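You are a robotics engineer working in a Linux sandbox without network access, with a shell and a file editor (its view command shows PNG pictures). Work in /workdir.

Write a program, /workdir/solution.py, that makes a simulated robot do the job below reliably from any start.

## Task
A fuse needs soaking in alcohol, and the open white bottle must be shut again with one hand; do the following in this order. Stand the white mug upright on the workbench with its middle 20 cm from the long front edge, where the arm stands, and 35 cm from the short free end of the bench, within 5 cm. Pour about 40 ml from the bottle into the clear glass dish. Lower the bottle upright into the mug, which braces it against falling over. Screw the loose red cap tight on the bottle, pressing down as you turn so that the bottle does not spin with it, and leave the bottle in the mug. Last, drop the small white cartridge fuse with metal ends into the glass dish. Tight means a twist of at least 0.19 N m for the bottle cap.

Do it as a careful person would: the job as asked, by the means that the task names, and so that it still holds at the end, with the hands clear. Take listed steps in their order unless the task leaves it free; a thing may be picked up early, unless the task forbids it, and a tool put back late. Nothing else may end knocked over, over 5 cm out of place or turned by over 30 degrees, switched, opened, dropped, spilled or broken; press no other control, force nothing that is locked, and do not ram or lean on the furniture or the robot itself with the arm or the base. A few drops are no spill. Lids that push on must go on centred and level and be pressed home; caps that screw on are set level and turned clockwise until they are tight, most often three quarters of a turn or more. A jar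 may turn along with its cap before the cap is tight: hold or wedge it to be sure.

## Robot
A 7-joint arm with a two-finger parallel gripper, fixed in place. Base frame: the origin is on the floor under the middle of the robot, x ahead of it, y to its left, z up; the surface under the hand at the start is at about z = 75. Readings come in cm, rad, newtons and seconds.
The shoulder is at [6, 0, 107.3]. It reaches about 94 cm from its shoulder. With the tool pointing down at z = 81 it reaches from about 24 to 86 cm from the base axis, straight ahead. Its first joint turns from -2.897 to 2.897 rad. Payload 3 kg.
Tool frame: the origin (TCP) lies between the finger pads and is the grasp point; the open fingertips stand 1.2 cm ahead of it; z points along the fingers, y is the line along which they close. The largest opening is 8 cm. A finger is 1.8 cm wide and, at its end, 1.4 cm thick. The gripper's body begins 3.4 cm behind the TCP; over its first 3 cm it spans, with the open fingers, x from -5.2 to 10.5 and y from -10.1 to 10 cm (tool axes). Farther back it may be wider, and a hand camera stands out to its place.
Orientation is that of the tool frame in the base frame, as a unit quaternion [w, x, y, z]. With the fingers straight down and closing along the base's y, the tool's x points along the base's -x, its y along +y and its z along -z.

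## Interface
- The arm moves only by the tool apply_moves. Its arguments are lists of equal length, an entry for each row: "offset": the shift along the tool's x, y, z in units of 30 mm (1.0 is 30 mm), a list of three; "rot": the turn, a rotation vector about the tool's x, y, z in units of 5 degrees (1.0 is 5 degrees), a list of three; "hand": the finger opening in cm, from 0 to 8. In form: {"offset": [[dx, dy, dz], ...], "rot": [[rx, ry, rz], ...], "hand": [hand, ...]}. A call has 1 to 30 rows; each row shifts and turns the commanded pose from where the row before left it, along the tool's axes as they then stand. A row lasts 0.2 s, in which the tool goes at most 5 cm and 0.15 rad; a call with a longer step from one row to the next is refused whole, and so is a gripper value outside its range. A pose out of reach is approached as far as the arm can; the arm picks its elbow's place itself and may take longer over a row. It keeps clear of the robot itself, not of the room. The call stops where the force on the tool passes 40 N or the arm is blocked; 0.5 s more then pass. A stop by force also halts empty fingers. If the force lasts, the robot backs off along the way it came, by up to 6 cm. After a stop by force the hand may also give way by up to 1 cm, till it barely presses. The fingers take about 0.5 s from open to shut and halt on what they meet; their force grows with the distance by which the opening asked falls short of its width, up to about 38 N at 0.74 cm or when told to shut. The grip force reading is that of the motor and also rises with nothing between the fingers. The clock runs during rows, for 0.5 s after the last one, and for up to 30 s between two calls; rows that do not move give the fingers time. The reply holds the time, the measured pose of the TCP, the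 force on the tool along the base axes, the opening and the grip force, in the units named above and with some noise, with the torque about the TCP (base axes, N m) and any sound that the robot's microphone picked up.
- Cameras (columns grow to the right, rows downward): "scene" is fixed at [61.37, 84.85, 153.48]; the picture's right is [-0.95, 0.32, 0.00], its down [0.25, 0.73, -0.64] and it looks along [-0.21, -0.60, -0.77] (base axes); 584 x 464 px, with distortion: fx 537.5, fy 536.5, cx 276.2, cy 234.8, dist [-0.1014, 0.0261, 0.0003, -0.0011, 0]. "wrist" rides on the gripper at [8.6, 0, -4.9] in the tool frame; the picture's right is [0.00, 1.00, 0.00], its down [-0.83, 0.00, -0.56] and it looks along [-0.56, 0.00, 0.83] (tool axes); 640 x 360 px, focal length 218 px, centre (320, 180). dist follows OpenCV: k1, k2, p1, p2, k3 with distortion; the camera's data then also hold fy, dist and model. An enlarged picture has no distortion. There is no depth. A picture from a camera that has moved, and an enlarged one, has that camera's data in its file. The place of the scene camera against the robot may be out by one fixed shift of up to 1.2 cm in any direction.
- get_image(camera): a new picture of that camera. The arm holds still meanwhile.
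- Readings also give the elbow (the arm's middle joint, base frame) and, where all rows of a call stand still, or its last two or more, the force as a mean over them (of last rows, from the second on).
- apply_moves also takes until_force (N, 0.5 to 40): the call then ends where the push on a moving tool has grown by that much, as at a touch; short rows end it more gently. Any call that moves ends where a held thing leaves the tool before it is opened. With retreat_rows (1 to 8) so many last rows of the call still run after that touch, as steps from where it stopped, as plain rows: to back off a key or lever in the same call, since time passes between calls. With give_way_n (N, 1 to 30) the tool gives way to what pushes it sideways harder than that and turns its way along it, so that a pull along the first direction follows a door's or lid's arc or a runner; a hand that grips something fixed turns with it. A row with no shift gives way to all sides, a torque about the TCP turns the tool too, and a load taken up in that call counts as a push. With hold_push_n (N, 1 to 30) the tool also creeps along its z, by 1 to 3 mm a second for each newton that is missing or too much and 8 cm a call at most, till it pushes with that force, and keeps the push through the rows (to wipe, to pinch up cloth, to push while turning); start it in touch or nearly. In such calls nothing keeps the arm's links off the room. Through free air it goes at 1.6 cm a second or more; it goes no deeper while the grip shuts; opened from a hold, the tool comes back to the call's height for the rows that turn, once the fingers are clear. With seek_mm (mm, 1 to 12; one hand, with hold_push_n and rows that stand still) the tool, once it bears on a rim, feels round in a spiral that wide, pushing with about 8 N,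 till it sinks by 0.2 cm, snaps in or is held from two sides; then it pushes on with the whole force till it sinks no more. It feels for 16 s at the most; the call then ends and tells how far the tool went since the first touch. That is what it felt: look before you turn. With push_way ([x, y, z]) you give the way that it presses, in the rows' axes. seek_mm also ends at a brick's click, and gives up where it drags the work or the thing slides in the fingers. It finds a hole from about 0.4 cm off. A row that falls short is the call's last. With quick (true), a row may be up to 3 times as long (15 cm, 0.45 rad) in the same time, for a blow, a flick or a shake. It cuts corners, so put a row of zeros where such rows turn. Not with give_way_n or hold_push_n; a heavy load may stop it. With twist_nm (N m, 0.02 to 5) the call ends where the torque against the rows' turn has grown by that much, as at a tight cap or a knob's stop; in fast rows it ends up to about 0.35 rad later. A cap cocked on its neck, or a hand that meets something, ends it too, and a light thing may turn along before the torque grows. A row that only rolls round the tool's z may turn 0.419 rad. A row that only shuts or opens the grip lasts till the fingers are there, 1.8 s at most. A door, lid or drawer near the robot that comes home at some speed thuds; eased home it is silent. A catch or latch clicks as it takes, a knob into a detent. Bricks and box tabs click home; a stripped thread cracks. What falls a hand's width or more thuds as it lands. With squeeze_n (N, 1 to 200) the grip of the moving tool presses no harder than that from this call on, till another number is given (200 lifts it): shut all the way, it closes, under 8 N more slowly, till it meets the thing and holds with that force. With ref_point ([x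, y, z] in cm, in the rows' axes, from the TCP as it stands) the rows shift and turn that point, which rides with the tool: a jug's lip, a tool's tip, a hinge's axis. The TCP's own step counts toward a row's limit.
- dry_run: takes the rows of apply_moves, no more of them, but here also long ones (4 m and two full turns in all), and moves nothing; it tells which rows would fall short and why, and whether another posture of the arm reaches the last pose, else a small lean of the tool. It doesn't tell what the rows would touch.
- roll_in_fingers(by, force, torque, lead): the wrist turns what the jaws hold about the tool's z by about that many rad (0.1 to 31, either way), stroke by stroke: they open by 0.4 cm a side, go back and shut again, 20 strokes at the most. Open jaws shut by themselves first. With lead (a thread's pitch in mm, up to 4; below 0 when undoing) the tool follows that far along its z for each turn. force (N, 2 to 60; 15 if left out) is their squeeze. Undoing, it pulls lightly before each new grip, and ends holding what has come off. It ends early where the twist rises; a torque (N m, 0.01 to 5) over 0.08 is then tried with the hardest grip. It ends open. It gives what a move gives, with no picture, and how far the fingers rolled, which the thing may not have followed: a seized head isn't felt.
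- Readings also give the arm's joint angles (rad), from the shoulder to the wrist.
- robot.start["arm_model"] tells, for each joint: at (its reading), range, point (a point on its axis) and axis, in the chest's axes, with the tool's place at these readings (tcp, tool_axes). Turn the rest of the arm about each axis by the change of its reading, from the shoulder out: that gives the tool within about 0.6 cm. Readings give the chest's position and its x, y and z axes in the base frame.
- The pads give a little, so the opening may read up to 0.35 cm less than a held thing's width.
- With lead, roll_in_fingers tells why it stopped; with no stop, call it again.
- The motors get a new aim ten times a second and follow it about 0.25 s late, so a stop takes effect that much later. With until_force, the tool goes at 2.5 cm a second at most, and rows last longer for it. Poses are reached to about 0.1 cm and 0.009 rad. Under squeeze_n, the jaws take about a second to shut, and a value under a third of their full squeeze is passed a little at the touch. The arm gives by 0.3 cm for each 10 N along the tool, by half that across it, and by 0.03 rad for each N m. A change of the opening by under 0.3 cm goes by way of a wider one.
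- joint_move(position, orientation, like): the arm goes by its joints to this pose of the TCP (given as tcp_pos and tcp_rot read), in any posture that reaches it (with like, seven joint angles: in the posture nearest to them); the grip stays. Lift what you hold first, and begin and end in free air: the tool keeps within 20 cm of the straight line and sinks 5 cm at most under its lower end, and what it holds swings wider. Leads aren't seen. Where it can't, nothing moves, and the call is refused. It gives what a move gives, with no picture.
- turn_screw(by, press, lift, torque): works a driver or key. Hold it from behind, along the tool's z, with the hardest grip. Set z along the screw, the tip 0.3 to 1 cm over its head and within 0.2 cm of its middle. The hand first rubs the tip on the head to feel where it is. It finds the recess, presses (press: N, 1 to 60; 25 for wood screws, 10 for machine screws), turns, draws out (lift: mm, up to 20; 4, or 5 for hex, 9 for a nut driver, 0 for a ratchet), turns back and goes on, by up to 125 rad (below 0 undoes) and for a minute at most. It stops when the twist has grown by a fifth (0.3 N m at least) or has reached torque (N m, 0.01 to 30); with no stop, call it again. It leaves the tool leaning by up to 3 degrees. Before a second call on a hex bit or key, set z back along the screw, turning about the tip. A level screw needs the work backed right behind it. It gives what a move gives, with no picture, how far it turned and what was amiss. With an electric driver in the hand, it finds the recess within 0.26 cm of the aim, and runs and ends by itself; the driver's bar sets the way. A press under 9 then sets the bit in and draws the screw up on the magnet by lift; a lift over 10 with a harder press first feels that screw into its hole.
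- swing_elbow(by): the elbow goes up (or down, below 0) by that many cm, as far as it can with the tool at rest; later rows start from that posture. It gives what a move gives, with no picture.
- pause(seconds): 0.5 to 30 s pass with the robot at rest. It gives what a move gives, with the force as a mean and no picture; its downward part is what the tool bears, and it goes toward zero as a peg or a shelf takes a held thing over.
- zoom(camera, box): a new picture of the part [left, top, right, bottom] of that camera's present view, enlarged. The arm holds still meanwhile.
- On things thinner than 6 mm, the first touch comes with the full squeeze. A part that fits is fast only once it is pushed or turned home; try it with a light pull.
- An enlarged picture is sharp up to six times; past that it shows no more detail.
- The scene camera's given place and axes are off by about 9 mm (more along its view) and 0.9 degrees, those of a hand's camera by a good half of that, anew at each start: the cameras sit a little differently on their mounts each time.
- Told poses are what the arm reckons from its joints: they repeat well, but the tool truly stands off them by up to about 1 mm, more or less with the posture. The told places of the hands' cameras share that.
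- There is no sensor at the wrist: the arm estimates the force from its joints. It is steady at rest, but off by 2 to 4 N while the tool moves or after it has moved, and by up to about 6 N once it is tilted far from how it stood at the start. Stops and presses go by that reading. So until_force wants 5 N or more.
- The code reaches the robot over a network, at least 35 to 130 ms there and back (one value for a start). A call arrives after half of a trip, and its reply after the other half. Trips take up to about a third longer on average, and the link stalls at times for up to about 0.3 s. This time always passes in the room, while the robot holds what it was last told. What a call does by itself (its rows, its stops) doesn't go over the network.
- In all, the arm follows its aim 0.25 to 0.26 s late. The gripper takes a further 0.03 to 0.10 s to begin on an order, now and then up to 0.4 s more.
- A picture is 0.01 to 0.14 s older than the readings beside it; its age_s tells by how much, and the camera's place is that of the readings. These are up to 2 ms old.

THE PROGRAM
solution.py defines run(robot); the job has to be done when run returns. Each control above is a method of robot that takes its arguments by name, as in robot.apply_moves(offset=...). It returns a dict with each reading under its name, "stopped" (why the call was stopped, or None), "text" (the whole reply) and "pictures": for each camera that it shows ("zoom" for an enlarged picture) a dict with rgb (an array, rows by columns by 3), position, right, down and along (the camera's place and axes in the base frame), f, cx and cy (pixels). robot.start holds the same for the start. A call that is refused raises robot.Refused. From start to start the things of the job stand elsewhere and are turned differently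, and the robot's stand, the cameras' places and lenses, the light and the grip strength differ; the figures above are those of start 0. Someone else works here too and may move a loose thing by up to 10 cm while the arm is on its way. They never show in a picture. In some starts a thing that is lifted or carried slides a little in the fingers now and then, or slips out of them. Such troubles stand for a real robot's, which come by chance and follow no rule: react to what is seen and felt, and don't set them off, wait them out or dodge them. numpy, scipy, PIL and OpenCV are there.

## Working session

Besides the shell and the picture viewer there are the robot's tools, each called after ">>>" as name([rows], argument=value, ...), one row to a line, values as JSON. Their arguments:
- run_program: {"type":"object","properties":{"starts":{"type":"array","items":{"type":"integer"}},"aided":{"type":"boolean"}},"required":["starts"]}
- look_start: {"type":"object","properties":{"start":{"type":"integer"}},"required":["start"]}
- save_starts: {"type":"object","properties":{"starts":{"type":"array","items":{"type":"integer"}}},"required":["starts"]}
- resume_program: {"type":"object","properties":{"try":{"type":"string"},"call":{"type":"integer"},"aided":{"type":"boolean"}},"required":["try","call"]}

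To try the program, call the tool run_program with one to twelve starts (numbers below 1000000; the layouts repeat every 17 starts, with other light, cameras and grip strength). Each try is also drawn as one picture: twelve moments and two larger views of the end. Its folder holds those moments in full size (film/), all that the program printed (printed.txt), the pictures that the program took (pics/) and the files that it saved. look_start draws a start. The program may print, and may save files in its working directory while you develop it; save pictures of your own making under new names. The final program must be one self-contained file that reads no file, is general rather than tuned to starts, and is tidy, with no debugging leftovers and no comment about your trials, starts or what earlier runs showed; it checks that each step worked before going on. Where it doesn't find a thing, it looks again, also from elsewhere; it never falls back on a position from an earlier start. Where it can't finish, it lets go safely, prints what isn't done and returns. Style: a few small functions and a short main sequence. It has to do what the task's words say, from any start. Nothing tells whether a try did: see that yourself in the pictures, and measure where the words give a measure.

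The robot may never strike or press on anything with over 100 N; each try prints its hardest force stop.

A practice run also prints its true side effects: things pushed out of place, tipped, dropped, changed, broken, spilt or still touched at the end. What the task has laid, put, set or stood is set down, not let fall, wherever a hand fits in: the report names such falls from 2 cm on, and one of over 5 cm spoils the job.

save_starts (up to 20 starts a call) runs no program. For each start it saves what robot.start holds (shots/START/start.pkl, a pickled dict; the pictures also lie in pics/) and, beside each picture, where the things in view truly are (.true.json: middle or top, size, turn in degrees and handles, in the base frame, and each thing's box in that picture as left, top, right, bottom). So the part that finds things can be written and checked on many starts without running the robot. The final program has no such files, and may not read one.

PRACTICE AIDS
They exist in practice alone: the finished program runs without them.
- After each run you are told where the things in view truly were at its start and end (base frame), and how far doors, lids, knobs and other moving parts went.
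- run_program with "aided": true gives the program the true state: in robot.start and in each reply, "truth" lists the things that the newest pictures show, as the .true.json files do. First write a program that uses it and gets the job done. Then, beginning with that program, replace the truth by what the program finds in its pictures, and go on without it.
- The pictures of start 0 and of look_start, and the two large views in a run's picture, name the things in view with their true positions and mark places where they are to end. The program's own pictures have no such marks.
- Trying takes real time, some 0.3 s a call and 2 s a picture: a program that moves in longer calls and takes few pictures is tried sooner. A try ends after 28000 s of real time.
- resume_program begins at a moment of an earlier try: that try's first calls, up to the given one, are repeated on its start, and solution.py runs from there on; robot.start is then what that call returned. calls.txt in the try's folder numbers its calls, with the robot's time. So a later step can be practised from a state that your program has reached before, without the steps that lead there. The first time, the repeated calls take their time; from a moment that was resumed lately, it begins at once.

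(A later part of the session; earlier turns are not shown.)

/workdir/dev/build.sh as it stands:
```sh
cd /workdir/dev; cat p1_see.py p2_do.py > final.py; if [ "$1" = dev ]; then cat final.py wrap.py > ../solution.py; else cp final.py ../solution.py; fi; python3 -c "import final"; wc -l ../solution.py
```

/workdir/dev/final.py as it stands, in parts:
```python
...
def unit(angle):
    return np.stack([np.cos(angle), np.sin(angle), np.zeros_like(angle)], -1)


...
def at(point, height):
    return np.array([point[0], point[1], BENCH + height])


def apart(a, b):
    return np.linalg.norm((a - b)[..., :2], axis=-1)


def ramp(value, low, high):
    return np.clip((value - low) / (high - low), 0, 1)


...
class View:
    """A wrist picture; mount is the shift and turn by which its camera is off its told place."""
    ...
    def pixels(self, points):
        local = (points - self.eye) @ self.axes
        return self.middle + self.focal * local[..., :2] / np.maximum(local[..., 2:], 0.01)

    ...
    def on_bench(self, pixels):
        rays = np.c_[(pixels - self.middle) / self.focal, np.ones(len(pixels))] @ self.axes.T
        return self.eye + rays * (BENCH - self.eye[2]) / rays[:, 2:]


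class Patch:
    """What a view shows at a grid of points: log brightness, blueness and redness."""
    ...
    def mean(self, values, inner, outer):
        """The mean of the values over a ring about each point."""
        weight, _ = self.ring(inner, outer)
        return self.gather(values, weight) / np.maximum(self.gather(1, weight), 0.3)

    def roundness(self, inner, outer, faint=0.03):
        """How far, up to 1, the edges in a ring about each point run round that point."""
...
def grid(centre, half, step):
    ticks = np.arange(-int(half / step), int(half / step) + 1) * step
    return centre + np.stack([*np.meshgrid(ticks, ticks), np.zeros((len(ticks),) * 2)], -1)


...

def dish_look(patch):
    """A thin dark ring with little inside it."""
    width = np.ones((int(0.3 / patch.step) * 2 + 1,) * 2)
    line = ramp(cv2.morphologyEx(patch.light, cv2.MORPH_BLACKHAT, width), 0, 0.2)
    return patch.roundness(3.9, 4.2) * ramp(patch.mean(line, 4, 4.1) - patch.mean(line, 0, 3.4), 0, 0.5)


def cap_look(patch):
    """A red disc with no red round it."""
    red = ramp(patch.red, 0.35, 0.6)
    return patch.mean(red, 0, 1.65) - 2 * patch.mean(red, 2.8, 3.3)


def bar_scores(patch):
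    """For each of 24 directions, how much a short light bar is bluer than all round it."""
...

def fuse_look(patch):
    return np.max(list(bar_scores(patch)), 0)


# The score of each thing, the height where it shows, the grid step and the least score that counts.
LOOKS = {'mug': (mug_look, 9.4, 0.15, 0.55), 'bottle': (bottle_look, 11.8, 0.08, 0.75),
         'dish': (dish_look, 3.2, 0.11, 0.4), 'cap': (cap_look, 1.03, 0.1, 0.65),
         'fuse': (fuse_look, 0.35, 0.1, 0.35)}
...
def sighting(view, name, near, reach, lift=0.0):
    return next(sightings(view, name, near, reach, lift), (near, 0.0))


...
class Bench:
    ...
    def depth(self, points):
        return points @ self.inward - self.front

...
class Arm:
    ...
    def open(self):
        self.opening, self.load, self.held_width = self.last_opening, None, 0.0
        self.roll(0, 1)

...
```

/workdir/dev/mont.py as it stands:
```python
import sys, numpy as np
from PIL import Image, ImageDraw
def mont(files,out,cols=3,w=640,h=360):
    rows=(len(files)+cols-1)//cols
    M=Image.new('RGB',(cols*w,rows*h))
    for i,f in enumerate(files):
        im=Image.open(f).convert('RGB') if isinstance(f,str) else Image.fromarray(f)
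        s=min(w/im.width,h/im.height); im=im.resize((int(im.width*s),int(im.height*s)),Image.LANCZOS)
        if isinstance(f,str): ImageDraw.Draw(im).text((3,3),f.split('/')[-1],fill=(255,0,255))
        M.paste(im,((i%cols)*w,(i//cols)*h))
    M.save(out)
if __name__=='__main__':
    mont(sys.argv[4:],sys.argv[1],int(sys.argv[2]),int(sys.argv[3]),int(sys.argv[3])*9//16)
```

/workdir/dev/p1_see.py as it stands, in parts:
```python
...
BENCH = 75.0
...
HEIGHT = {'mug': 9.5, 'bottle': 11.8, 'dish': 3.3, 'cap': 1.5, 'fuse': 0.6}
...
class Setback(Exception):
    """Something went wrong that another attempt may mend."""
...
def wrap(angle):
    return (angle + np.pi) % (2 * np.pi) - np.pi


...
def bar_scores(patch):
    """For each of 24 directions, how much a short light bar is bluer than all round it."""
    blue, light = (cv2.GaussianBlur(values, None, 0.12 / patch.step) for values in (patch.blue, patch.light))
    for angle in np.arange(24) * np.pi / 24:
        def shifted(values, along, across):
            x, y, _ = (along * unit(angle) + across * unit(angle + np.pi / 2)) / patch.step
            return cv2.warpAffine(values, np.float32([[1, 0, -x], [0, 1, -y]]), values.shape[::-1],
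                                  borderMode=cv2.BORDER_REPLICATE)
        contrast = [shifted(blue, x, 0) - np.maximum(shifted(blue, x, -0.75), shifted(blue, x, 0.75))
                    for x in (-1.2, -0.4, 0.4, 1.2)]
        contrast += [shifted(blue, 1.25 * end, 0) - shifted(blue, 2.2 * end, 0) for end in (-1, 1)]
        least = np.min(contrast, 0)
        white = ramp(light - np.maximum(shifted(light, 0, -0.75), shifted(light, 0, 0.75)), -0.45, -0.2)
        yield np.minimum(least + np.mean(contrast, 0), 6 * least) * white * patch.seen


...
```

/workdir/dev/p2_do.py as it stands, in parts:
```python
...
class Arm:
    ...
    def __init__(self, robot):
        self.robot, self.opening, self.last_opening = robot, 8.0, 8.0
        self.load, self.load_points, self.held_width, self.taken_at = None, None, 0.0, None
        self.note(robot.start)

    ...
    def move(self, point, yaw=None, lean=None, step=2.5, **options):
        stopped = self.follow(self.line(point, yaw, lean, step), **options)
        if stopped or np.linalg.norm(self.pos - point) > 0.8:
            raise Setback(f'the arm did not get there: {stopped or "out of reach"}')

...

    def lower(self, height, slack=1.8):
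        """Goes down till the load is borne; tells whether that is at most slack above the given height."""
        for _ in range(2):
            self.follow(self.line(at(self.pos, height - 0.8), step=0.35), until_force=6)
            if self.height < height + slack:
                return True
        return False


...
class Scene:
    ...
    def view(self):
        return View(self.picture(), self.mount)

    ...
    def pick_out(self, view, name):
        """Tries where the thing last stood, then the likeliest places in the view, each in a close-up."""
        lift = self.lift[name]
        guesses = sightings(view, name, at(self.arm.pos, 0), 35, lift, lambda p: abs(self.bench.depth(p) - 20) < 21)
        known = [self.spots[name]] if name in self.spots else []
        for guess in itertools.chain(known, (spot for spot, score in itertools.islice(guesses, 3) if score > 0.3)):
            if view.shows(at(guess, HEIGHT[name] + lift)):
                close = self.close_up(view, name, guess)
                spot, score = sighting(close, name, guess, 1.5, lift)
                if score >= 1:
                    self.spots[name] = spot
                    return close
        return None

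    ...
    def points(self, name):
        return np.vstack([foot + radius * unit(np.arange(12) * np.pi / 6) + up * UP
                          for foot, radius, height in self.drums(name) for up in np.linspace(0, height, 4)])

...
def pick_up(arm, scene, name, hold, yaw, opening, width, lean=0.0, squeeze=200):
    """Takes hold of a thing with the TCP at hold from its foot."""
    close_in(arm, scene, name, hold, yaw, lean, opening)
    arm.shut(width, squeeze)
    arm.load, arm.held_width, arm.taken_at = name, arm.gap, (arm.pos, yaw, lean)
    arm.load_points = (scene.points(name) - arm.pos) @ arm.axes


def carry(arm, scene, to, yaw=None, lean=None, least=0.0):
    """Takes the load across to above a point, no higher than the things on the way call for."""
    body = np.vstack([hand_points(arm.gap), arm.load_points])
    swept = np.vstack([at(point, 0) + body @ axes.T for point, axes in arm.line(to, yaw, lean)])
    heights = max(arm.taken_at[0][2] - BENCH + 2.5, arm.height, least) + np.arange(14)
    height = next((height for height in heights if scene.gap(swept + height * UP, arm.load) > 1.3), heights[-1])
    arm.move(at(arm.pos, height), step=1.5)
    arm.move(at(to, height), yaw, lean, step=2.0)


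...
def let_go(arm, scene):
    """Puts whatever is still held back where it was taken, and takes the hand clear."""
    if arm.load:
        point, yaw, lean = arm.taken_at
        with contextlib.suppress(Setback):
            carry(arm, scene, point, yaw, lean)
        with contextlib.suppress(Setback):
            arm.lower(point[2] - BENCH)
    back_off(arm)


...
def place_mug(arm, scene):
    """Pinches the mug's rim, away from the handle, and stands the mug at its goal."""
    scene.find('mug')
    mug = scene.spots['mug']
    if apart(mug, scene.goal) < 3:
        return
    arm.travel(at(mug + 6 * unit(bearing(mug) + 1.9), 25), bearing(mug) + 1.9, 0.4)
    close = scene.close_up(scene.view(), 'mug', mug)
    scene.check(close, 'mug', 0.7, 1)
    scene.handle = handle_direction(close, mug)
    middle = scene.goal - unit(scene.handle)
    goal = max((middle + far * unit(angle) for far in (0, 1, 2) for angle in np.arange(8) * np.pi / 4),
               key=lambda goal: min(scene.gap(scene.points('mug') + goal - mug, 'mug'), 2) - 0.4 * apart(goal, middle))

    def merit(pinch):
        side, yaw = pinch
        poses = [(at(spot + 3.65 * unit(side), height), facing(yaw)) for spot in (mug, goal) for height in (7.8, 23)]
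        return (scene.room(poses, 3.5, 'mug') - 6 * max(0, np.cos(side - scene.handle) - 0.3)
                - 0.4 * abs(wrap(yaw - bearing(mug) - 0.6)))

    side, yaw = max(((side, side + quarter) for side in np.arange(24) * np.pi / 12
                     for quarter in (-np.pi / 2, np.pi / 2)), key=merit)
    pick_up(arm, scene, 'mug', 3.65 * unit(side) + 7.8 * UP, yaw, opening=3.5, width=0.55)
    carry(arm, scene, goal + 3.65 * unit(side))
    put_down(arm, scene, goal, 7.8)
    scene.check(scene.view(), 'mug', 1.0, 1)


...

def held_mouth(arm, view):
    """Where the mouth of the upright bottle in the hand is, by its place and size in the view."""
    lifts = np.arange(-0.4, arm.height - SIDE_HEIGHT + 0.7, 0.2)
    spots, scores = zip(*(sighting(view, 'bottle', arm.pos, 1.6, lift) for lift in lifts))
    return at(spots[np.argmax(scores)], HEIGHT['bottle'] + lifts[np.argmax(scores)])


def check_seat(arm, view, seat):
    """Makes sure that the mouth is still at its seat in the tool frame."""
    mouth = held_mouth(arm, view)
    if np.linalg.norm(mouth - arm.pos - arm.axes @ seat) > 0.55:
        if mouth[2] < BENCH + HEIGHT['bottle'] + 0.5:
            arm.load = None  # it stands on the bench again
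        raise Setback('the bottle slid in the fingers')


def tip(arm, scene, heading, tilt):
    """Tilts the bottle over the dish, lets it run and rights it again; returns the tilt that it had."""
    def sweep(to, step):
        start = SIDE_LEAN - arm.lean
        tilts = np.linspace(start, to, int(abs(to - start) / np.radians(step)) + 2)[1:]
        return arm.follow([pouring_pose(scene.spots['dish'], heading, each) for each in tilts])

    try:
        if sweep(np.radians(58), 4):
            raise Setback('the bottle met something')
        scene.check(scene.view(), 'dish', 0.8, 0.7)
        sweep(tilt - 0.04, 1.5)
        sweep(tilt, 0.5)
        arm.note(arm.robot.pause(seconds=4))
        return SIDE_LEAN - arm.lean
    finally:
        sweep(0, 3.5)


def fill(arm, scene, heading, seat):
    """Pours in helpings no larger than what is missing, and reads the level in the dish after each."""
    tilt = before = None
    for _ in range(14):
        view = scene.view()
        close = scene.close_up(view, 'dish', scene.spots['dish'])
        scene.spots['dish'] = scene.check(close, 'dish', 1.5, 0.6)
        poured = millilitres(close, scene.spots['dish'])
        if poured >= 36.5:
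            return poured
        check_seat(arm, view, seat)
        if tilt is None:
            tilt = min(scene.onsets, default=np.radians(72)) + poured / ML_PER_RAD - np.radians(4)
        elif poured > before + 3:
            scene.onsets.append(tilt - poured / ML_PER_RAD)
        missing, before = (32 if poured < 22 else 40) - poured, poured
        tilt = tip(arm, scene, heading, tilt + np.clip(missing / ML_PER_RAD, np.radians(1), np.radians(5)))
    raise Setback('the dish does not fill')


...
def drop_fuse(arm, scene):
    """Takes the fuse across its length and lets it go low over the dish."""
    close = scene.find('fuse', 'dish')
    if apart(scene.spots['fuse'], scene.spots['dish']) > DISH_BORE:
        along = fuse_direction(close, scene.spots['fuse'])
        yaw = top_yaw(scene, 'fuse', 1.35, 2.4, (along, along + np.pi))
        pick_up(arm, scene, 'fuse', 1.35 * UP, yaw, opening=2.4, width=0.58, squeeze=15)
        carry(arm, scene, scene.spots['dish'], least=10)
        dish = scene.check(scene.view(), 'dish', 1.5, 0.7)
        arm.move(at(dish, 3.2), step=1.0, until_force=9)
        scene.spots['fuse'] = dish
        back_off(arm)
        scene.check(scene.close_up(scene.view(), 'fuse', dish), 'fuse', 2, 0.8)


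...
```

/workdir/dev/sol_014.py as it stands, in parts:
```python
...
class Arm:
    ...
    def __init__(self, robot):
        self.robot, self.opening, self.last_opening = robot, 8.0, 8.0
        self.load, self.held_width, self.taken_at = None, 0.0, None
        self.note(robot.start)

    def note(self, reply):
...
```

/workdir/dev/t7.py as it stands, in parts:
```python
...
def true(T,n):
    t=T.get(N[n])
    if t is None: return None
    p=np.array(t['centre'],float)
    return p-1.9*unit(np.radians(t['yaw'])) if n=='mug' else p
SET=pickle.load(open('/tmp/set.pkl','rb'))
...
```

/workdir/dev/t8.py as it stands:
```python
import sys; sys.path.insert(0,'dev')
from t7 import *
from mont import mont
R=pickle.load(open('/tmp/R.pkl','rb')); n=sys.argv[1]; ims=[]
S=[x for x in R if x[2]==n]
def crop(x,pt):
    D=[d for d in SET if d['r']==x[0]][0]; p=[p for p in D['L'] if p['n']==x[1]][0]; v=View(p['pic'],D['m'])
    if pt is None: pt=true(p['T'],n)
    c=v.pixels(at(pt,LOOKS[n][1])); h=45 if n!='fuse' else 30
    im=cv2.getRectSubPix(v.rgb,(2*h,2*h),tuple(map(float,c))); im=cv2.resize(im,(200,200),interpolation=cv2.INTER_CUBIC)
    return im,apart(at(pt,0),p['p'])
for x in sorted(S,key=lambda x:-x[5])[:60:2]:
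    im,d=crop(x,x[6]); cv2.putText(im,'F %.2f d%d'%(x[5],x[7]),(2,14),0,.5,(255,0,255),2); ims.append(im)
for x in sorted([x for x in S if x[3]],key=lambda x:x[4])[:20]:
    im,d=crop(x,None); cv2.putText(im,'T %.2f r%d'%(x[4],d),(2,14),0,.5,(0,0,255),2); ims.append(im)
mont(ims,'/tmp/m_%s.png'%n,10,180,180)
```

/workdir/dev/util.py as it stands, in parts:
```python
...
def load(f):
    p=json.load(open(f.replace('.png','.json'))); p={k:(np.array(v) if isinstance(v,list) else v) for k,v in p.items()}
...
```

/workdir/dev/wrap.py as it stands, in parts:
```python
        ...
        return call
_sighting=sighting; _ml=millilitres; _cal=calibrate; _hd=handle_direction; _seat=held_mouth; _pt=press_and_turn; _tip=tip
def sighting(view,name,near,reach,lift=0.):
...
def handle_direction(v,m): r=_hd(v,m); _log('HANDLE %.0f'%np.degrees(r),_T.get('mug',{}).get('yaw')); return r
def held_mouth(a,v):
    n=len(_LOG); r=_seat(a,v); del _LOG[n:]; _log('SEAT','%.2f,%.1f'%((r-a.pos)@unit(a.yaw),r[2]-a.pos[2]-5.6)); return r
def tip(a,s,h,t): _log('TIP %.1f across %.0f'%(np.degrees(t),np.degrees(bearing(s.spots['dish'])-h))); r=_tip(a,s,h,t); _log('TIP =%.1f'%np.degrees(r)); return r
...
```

```bash
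cd /workdir; python3 - <<'E'
s=open('dev/p1_see.py').read()
old=s[s.index('def dish_look'):s.index('def cap_look')]
new='''def dish_look(patch):
    """A dark ring, thin and not heavy, with little inside it."""
    thin, heavy = (cv2.morphologyEx(patch.light, cv2.MORPH_BLACKHAT, np.ones((int(half / patch.step) * 2 + 1,) * 2))
                   for half in (0.3, 0.7))
    line = ramp(thin, 0, 0.2)
    return (patch.roundness(3.9, 4.2) * ramp(patch.mean(line, 4, 4.1) - patch.mean(line, 0, 3.4), 0, 0.5)
            * ramp(patch.mean(np.exp(-heavy), 3.6, 4.6), 0.69, 0.77))


'''
s=s.replace(old,new)
old=s[s.index('def fuse_look'):s.index('# The score of each thing')]
new='''def fuse_look(patch):
    """A short light bar with nothing blue or black about it."""
    foreign = np.maximum(ramp(patch.blue, 0.25, 0.4), ramp(-patch.light, -np.log(70), -np.log(50)))
    return np.max(list(bar_scores(patch)), 0) * (1 - ramp(patch.mean(foreign, 0, 2.2), 0.04, 0.1))


'''
s=s.replace(old,new).replace("'dish': (dish_look, 3.2, 0.11, 0.4)","'dish': (dish_look, 3.2, 0.11, 0.53)")
open('dev/p1_see.py','w').write(s)
E
cd dev; cp final.py old_final.py; sh build.sh dev; cd ..; cat > dev/t10.py <<'E'
import sys; sys.path.insert(0,'dev')
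from t7 import *
import old_final as O, collections
G=collections.defaultdict(list)
for r in sorted(glob.glob('runs/01[6]_*')+glob.glob('runs/02*')):
    D=pickle.load(open(r+'/data.pkl','rb'))
    if not D['pics'][1]['T']: continue
    for p in D['pics'][1:]:
        for n in sys.argv[1].split(','):
            tag=p['tag']
            if n=='dish' and not(tag in('pour','pour/fill/close_up','pour/fill/tip','drop_fuse') or 'pick_out' in tag or tag.startswith('pour/view') or tag.startswith('pour/fill') or tag=='drop_fuse/view'): continue
            if n=='fuse' and not('drop_fuse' in tag or 'pick_out' in tag): continue
            v=View(p['pic'],D['mount']); t=true(p['T'],n)
            if t is None or 'look_down' in tag: continue
            if n=='fuse' and tag in('drop_fuse/close_up',): t=true(p['T'],'dish')
            c=v.pixels(at(t,LOOKS[n][1]))
            if 'pick_out' in tag and np.linalg.norm(c-[320,180])>60: continue
            o=O.sighting(v,n,t,2)[1]; w=sighting(v,n,t,2)[1]
            G[n,tag].append((o,w))
for k,f in sorted(G.items()):
    f=np.array(f); print(k,len(f),'old',np.percentile(f[:,0],[0,5,50]),'new',np.percentile(f[:,1],[0,5,50]))
E
export OMP_NUM_THREADS=1 OPENBLAS_NUM_THREADS=1; time python3 dev/t10.py dish,fuse; time python3 dev/t7.py dish,fuse
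```

```text
881 ../solution.py
('dish', 'drop_fuse/find/pick_out/close_up') 25 old [1.72 1.8  1.95] new [1.3  1.36 1.47]
('dish', 'drop_fuse/view') 34 old [1.39 1.52 1.72] new [1.05 1.15 1.3 ]
('dish', 'pour/fill/close_up') 30 old [1.81 1.82 1.9 ] new [1.37 1.38 1.44]
('dish', 'pour/fill/tip/tip/view') 24 old [2.01 2.02 2.14] new [1.52 1.53 1.62]
('dish', 'pour/fill/view') 30 old [1.66 1.69 1.74] new [1.25 1.27 1.31]
('dish', 'pour/find/pick_out/close_up') 31 old [2.03 2.04 2.16] new [1.53 1.54 1.63]
('dish', 'pour/view') 108 old [0.34 1.2  1.72] new [0.26 0.9  1.3 ]
('dish', 'set_cap/find/pick_out/close_up') 18 old [1.7  1.81 1.99] new [1.28 1.37 1.5 ]
('dish', 'survey/find/pick_out/close_up') 19 old [1.96 2.06 2.16] new [1.48 1.56 1.63]
('fuse', 'drop_fuse/close_up') 17 old [1.18 1.19 1.29] new [1.18 1.19 1.29]
('fuse', 'drop_fuse/find/pick_out/close_up') 17 old [1.62 1.67 1.78] new [1.62 1.67 1.78]
('fuse', 'drop_fuse/pick_up/close_in/close_up') 17 old [1.81 1.86 2.07] new [1.81 1.86 2.07]
('fuse', 'drop_fuse/pick_up/close_in/view') 51 old [1.49 1.57 1.83] new [1.49 1.57 1.83]
('fuse', 'drop_fuse/view') 34 old [0.01 0.06 0.65] new [0.01 0.06 0.65]
('fuse', 'survey/find/pick_out/close_up') 18 old [1.7  1.71 1.84] new [1.7  1.71 1.84]
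dish 109 true depth 5..23
  weakest true [('020_start15', 218, 0.0, 0.85), ('016_start15', 111, 0.0, 0.82), ('021_start12', 125, 0.0, 0.71), ('021_start12', 178, 0.0, 0.7), ('021_start12', 151, 0.0, 0.69), ('020_start16', 238, 0.0, 0.67), ('020_start16', 264, 0.0, 0.67), ('020_start16', 291, 0.0, 0.64)]
  strongest false [('021_start9', 41, 0.87, 33), ('021_start9', 23, 0.87, 34), ('016_start11', 22, 0.86, 33), ('020_start16', 21, 0.86, 33), ('020_start15', 218, 0.85, 33), ('016_start13', 21, 0.85, 33), ('021_start3', 21, 0.83, 33), ('020_start6', 23, 0.82, 33)]
  pct true [0.   0.   1.15 1.29] false [0.38 0.65 0.84 0.87]
fuse 109 true depth 9..10
  weakest true [('020_start6', 63, 0.0, 0.65), ('016_start13', 21, 0.0, 0.6), ('020_start8', 22, 0.0, 0.58), ('016_start11', 22, 0.0, 0.56), ('020_start2', 21, 0.0, 0.53), ('016_start5', 22, 0.0, 0.47), ('021_start7', 12, 0.62, 0.92), ('020_start16', 173, 0.47, 0.69)]
  strongest false [('021_start9', 181, 1.64, 40), ('021_start16', 195, 1.4, 40), ('021_start16', 222, 1.37, 40), ('020_start16', 238, 1.35, 38), ('021_start16', 169, 1.35, 40), ('021_start16', 149, 1.34, 39), ('016_start11', 148, 1.26, 40), ('020_start16', 264, 1.25, 38)]
  pct true [0.   0.05 0.89 1.18] false [0.68 0.99 1.31 1.64]
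real	0m39.501s
user	0m37.607s
sys	0m1.448s

real	2m45.077s
user	4m54.884s
sys	0m16.806s
```

```bash
cd /workdir; python3 dev/t8.py fuse
```

```text
(no output)
```

View /tmp/m_fuse.png

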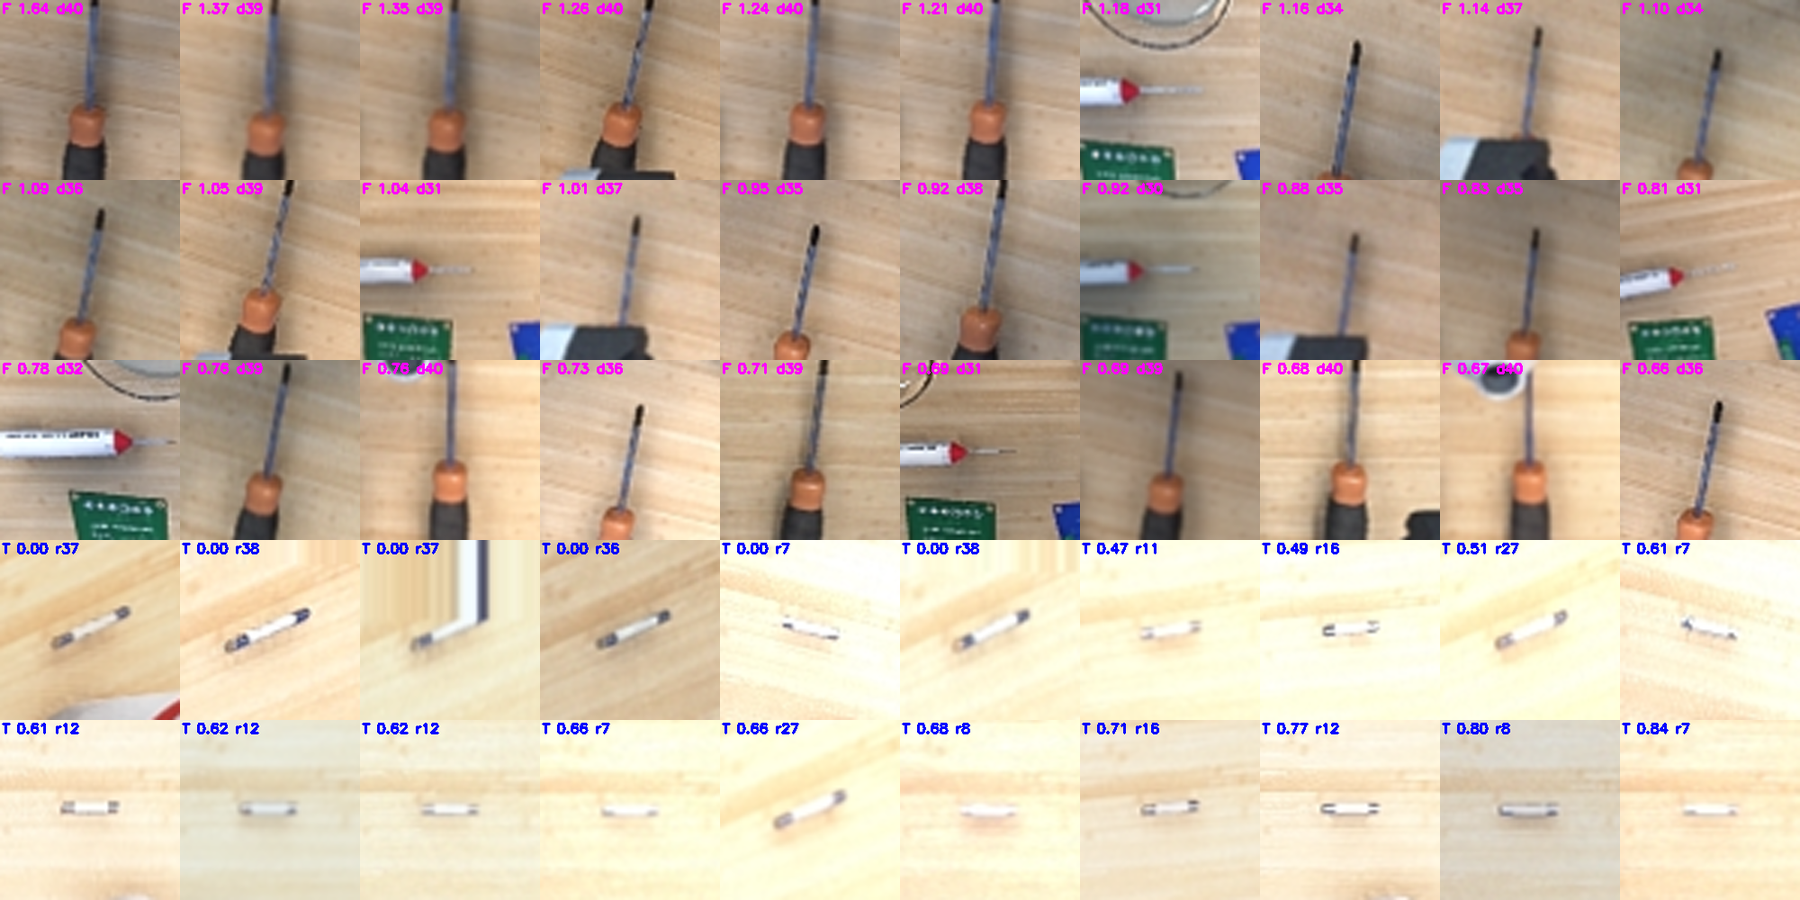

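```bash
cd /workdir; cat > dev/t11.py <<'E'
import sys; sys.path.insert(0,'dev')
from t7 import *
import collections
R=[x for x in pickle.load(open('/tmp/R.pkl','rb')) if x[2]=='fuse']
G=collections.defaultdict(list)
def add(k,v,pt): G[k].append(Patch(v,grid(at(pt,.35),4.5,.1)))
for x in R:
    D=[d for d in SET if d['r']==x[0]][0]; p=[p for p in D['L'] if p['n']==x[1]][0]; v=View(p['pic'],D['m']); t=true(p['T'],'fuse')
    if x[3] and apart(t,p['p'])<33: add('true wide',v,t)
    if x[5]>.55: add('false wide',v,x[6])
for D in SET:
    for p in D['Z']:
        v=View(p['pic'],D['m']); t=true(p['T'],'fuse'); tag=p['tag']
        if t is None: continue
        if tag=='drop_fuse/close_up': add('in dish',v,true(p['T'],'dish'))
        elif 'close_in' in tag: add('near',v,t)
        elif 'pick_out' in tag:
            if np.linalg.norm(v.pixels(at(t,.35))-[320,180])<60: add('true zoom',v,t)
            else:
                c=v.on_bench(np.array([[320,180.]]))[0]
                if min(apart(c,true(p['T'],n)) for n in N if true(p['T'],n) is not None)>8 and D['bench'].depth(c)>28: add('false zoom',v,c)
def look(patch,clip,wl,wh,red,strict):
    blue, light = (cv2.GaussianBlur(values, None, 0.12 / patch.step) for values in (np.minimum(patch.blue,clip), patch.light))
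    out=[]
    for angle in np.arange(24) * np.pi / 24:
        def shifted(values, along, across):
            x, y, _ = (along * unit(angle) + across * unit(angle + np.pi / 2)) / patch.step
            return cv2.warpAffine(values, np.float32([[1, 0, -x], [0, 1, -y]]), values.shape[::-1],borderMode=cv2.BORDER_REPLICATE)
        contrast = [shifted(blue, x, 0) - np.maximum(shifted(blue, x, -0.75), shifted(blue, x, 0.75)) for x in (-1.2, -0.4, 0.4, 1.2)]
        contrast += [shifted(blue, (0.4 if strict else 1.25) * end, 0) - shifted(blue, 2.2 * end, 0) for end in (-1, 1)]
        least = np.min(contrast, 0)
        white = ramp(light - np.maximum(shifted(light, 0, -0.75), shifted(light, 0, 0.75)), wl, wh)
        out.append(np.minimum(least + np.mean(contrast, 0), 6 * least) * white * patch.seen)
    foreign = np.maximum(ramp(patch.blue, 0.25, 0.4), ramp(patch.red,.35,.5) if red else ramp(-patch.light, -np.log(70), -np.log(50)))
    s=np.max(out,0) * (1 - ramp(patch.mean(foreign, 0, red or 2.2), 0.02, 0.06))
    return s[25:66,25:66].max()/.35
print({k:len(v) for k,v in G.items()})
for a in [(9,-.45,-.2,0,0),(.05,-.45,-.2,0,0),(.05,-.45,-.2,2.8,0),(.05,-.3,-.1,2.8,0),(.05,-.3,-.1,2.8,1),(.1,-.3,-.1,2.8,1),(9,-.3,-.1,2.8,1)]:
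    print(a)
    for k,P in sorted(G.items()): print('   %-11s'%k,np.percentile([look(p,*a) for p in P],[0,5,25,50,75,95,100]))
E
export OMP_NUM_THREADS=1 OPENBLAS_NUM_THREADS=1; time python3 dev/t11.py
```

```text
{'true wide': 93, 'false wide': 78, 'true zoom': 35, 'near': 68, 'in dish': 17, 'false zoom': 29}
(9, -0.45, -0.2, 0, 0)
   false wide  [0.55 0.56 0.66 0.82 1.09 1.35 1.65]
   false zoom  [0.   0.   0.   0.   0.   0.14 0.27]
   in dish     [1.12 1.14 1.21 1.29 1.34 1.44 1.49]
   near        [1.37 1.44 1.66 1.73 1.85 2.   2.1 ]
   true wide   [0.47 0.6  0.91 1.23 1.45 1.61 1.71]
   true zoom   [1.62 1.69 1.72 1.8  1.86 2.03 2.04]
(0.05, -0.45, -0.2, 0, 0)
   false wide  [0.1  0.53 0.61 0.73 0.92 1.07 1.24]
   false zoom  [0. 0. 0. 0. 0. 0. 0.]
   in dish     [0.08 0.08 0.26 0.4  0.58 0.98 1.  ]
   near        [0.41 0.56 0.77 0.93 1.16 1.38 1.56]
   true wide   [0.47 0.6  0.91 1.18 1.31 1.48 1.61]
   true zoom   [1.04 1.14 1.45 1.53 1.59 1.67 1.75]
(0.05, -0.45, -0.2, 2.8, 0)
   false wide  [0.02 0.24 0.48 0.66 0.82 1.   1.19]
   false zoom  [0. 0. 0. 0. 0. 0. 0.]
   in dish     [0.08 0.09 0.29 0.4  0.58 0.98 1.  ]
   near        [0.55 0.68 0.85 1.03 1.2  1.43 1.6 ]
   true wide   [0.47 0.6  0.91 1.18 1.31 1.48 1.61]
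   true zoom   [1.04 1.14 1.45 1.53 1.59 1.67 1.75]
(0.05, -0.3, -0.1, 2.8, 0)
   false wide  [0.02 0.18 0.34 0.46 0.63 0.92 1.11]
   false zoom  [0. 0. 0. 0. 0. 0. 0.]
   in dish     [0.08 0.09 0.28 0.4  0.58 0.98 1.  ]
   near        [0.55 0.68 0.85 1.03 1.2  1.43 1.6 ]
   true wide   [0.47 0.6  0.91 1.18 1.31 1.48 1.61]
   true zoom   [1.04 1.14 1.45 1.53 1.59 1.67 1.75]
(0.05, -0.3, -0.1, 2.8, 1)
   false wide  [0.02 0.19 0.35 0.49 0.67 0.97 1.24]
   false zoom  [0. 0. 0. 0. 0. 0. 0.]
   in dish     [0.09 0.09 0.28 0.4  0.59 1.   1.01]
   near        [0.56 0.7  0.87 1.04 1.21 1.42 1.52]
   true wide   [0.45 0.67 0.89 1.14 1.28 1.41 1.55]
   true zoom   [1.06 1.15 1.44 1.47 1.53 1.57 1.61]
(0.1, -0.3, -0.1, 2.8, 1)
   false wide  [0.13 0.19 0.38 0.56 0.74 1.07 1.29]
   false zoom  [0. 0. 0. 0. 0. 0. 0.]
   in dish     [0.31 0.33 0.53 0.68 0.84 1.13 1.16]
   near        [0.83 0.95 1.13 1.28 1.4  1.53 1.61]
   true wide   [0.45 0.67 0.89 1.14 1.3  1.44 1.56]
   true zoom   [1.34 1.38 1.47 1.52 1.57 1.6  1.63]
(9, -0.3, -0.1, 2.8, 1)
   false wide  [0.13 0.2  0.39 0.57 0.84 1.26 1.56]
   false zoom  [0.   0.   0.   0.   0.   0.1  0.14]
   in dish     [1.01 1.02 1.07 1.11 1.19 1.25 1.26]
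   near        [1.26 1.34 1.54 1.61 1.74 1.86 1.97]
   true wide   [0.45 0.67 0.89 1.18 1.34 1.46 1.58]
   true zoom   [1.45 1.52 1.56 1.62 1.67 1.74 1.76]
real	1m37.321s
user	1m36.928s
sys	0m0.352s
```

```bash
cd /workdir; python3 - <<'E'
s=open('dev/p1_see.py').read()
old=s[s.index('def fuse_look'):s.index('# The score of each thing')]
new='''def fuse_look(patch):
    """A short light bar with nothing red or blue about it."""
    coloured = np.maximum(ramp(patch.blue, 0.25, 0.4), ramp(patch.red, 0.35, 0.5))
    return np.max(list(bar_scores(patch)), 0) * (1 - ramp(patch.mean(coloured, 0, 2.6), 0.03, 0.08))


'''
s=s.replace(old,new).replace("0.75)), -0.45, -0.2)","0.75)), -0.33, -0.12)")
open('dev/p1_see.py','w').write(s)

s=open('dev/p2_do.py').read()
def rep(a,b,n=1):
    global s
    assert s.count(a)==n,(a,s.count(a)); s=s.replace(a,b)
rep("itertools.islice(guesses, 3)","itertools.islice(guesses, 5)")
rep("'dish', 0.8, 0.7)","'dish', 0.8, 0.55)")
rep("'dish', 1.5, 0.6)","'dish', 1.5, 0.5)",2)
rep("'dish', 1.5, 0.7)","'dish', 1.5, 0.55)")
rep("""        self.load, self.load_points, self.held_width, self.taken_at = None, None, 0.0, None
""","""        self.load, self.held_width, self.taken_at = None, 0.0, None
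        self.load_foot = self.load_points = None  # in the tool frame
""")
rep("def lower(self, height, slack=1.8):","def lower(self, height, slack=2.8):")
rep("""    arm.load_points = (scene.points(name) - arm.pos) @ arm.axes


def carry(arm, scene, to, yaw=None, lean=None, least=0.0):
    \"\"\"Takes the load across to above a point, no higher than the things on the way call for.\"\"\"
""","""    arm.load_foot, arm.load_points = -hold @ arm.axes, (scene.points(name) - arm.pos) @ arm.axes


def held_rim(arm, view):
    \"\"\"Where the rim of the upright load is, by its place and size in the view.\"\"\"
    foot = arm.pos + arm.axes @ arm.load_foot
    lifts = foot[2] - BENCH + np.arange(-4.4, 0.7, 0.2)
    spots, scores = zip(*(sighting(view, arm.load, foot, 1.6, lift) for lift in lifts))
    return at(spots[np.argmax(scores)], HEIGHT[arm.load] + lifts[np.argmax(scores)])


def carry(arm, scene, to, yaw=None, lean=None, least=0.0, watch=True):
    \"\"\"Takes the load across to above a point, no higher than the things on the way call for.\"\"\"
""")
rep("arm.height, least) + np.arange(14)","arm.height, least) + np.arange(15)")
rep("arm.load) > 1.3), heights[-1])\n    arm.move(at(arm.pos, height), step=1.5)\n",
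"""arm.load) > 2.2), heights[-1])
    arm.move(at(arm.pos, height), step=1.5)
    if watch and arm.load in ('mug', 'bottle'):
        if held_rim(arm, scene.view())[2] < (arm.pos + arm.axes @ arm.load_foot)[2] + HEIGHT[arm.load] - 1.1:
            raise Setback(f'the {arm.load} slid in the fingers')
""")
rep("carry(arm, scene, point, yaw, lean)\n","carry(arm, scene, point, yaw, lean, watch=False)\n")
old=s[s.index('def held_mouth'):s.index('def check_seat')]
rep(old,'')
rep("held_mouth(","held_rim(",2)
rep("width=0.55)\n    carry(arm, scene, goal + 3.65 * unit(side))","width=0.55)\n    carry(arm, scene, goal + 3.65 * unit(side))")
open('dev/p2_do.py','w').write(s)
w=open('dev/wrap.py').read()
w=w.replace("_seat=held_mouth","_seat=held_rim").replace("def held_mouth(a,v):","def held_rim(a,v):").replace("r[2]-a.pos[2]-5.6))","r[2]-(a.pos+a.axes@a.load_foot)[2]-HEIGHT[a.load]),a.load)")
open('dev/wrap.py','w').write(w)
E
cd dev; sh build.sh dev; cat sm.py; cat tw.py
```

```text
886 ../solution.py
import sys,re,glob,collections,numpy as np
for f in sorted(glob.glob(f'runs/{sys.argv[1]}/log.txt')):
    L=[l.rstrip() for l in open(f)]; print('==',f.split('/')[1],*[l for l in L if l.startswith(('MOUNT','HANDLE'))])
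    print(' ',' '.join(l.split(' across')[0].replace('SEAT ','s').replace('TIP ','T').replace('ML ','ml=') for l in L if l.startswith(('TIP','ML','SEAT'))))
    print(' ',*[l for l in L if l.startswith('TWISTS')])
    print('  cap z',[re.search(r'\[[^\]]*, ([\d.]+)\]',l)[1] for l in L if re.match(r'#\d+ set_cap/lower',l)],'grip',[re.search(r'gap \S+ (\S+)',l)[1] for l in L if 'set_cap/pick_up/shut' in l])
    sc=collections.OrderedDict()
    for l in L:
        m=re.match(r'SEE (\S+) (\w+) score (\S+) moved (\S+)',l)
        if m and 'check' in m[1]:
            k=m[1].split('/')[0]+('/in' if 'close_in' in m[1] else '')+':'+m[2]; sc.setdefault(k,[]).append((float(m[3]),float(m[4])))
    print('  ',' '.join('%s %.2f/%.2f'%(k,min(a for a,b in v),max(b for a,b in v)) for k,v in sc.items()))
    for l in L:
        if l.startswith('PRINT') and 'done' not in l and 'holds' not in l: print('  ',l)
import sys,re,glob,numpy as np
for f in sorted(glob.glob(f'runs/{sys.argv[1]}/log.txt')):
    o=[];prev=None;tot=bt=mt=0;Fm=0;offm=0;zs=[]
    for l in open(f):
        if l.startswith('#') and 'press_and_turn' in l and 'shut' not in l and 'open' not in l:
            a,b=l.split(' | ');T=eval(b)
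            if 'cap' not in T: continue
            c,b,m=T['cap'],T['bottle'],T['mug']
            if prev:
                dc=(prev[0]-c[3]+40)%360-40; db=(prev[1]-b[3]+40)%360-40; tot+=dc-db; bt+=db; mt+=(prev[2]-m[3]+40)%360-40
            prev=(c[3],b[3],m[3]); zs.append(float(re.search(r'\[[^\]]*, ([\d.]+)\]',l)[1])); F=eval(re.search(r'F (\[[^\]]*\])',l)[1])
            ax=np.array(m[:2])-1.9*np.array([np.cos(np.radians(m[3])),np.sin(np.radians(m[3]))])
            Fm=max(Fm,np.hypot(*F[:2])); offm=max(offm,np.linalg.norm(ax-b[:2])); o.append(tot)
    if o: print(f.split('/')[1],'rel',o[-8:],'bottle spin',bt,'mug spin',mt,'side F %.0f off %.1f zmin %.2f'%(Fm,offm,min(zs)))
```

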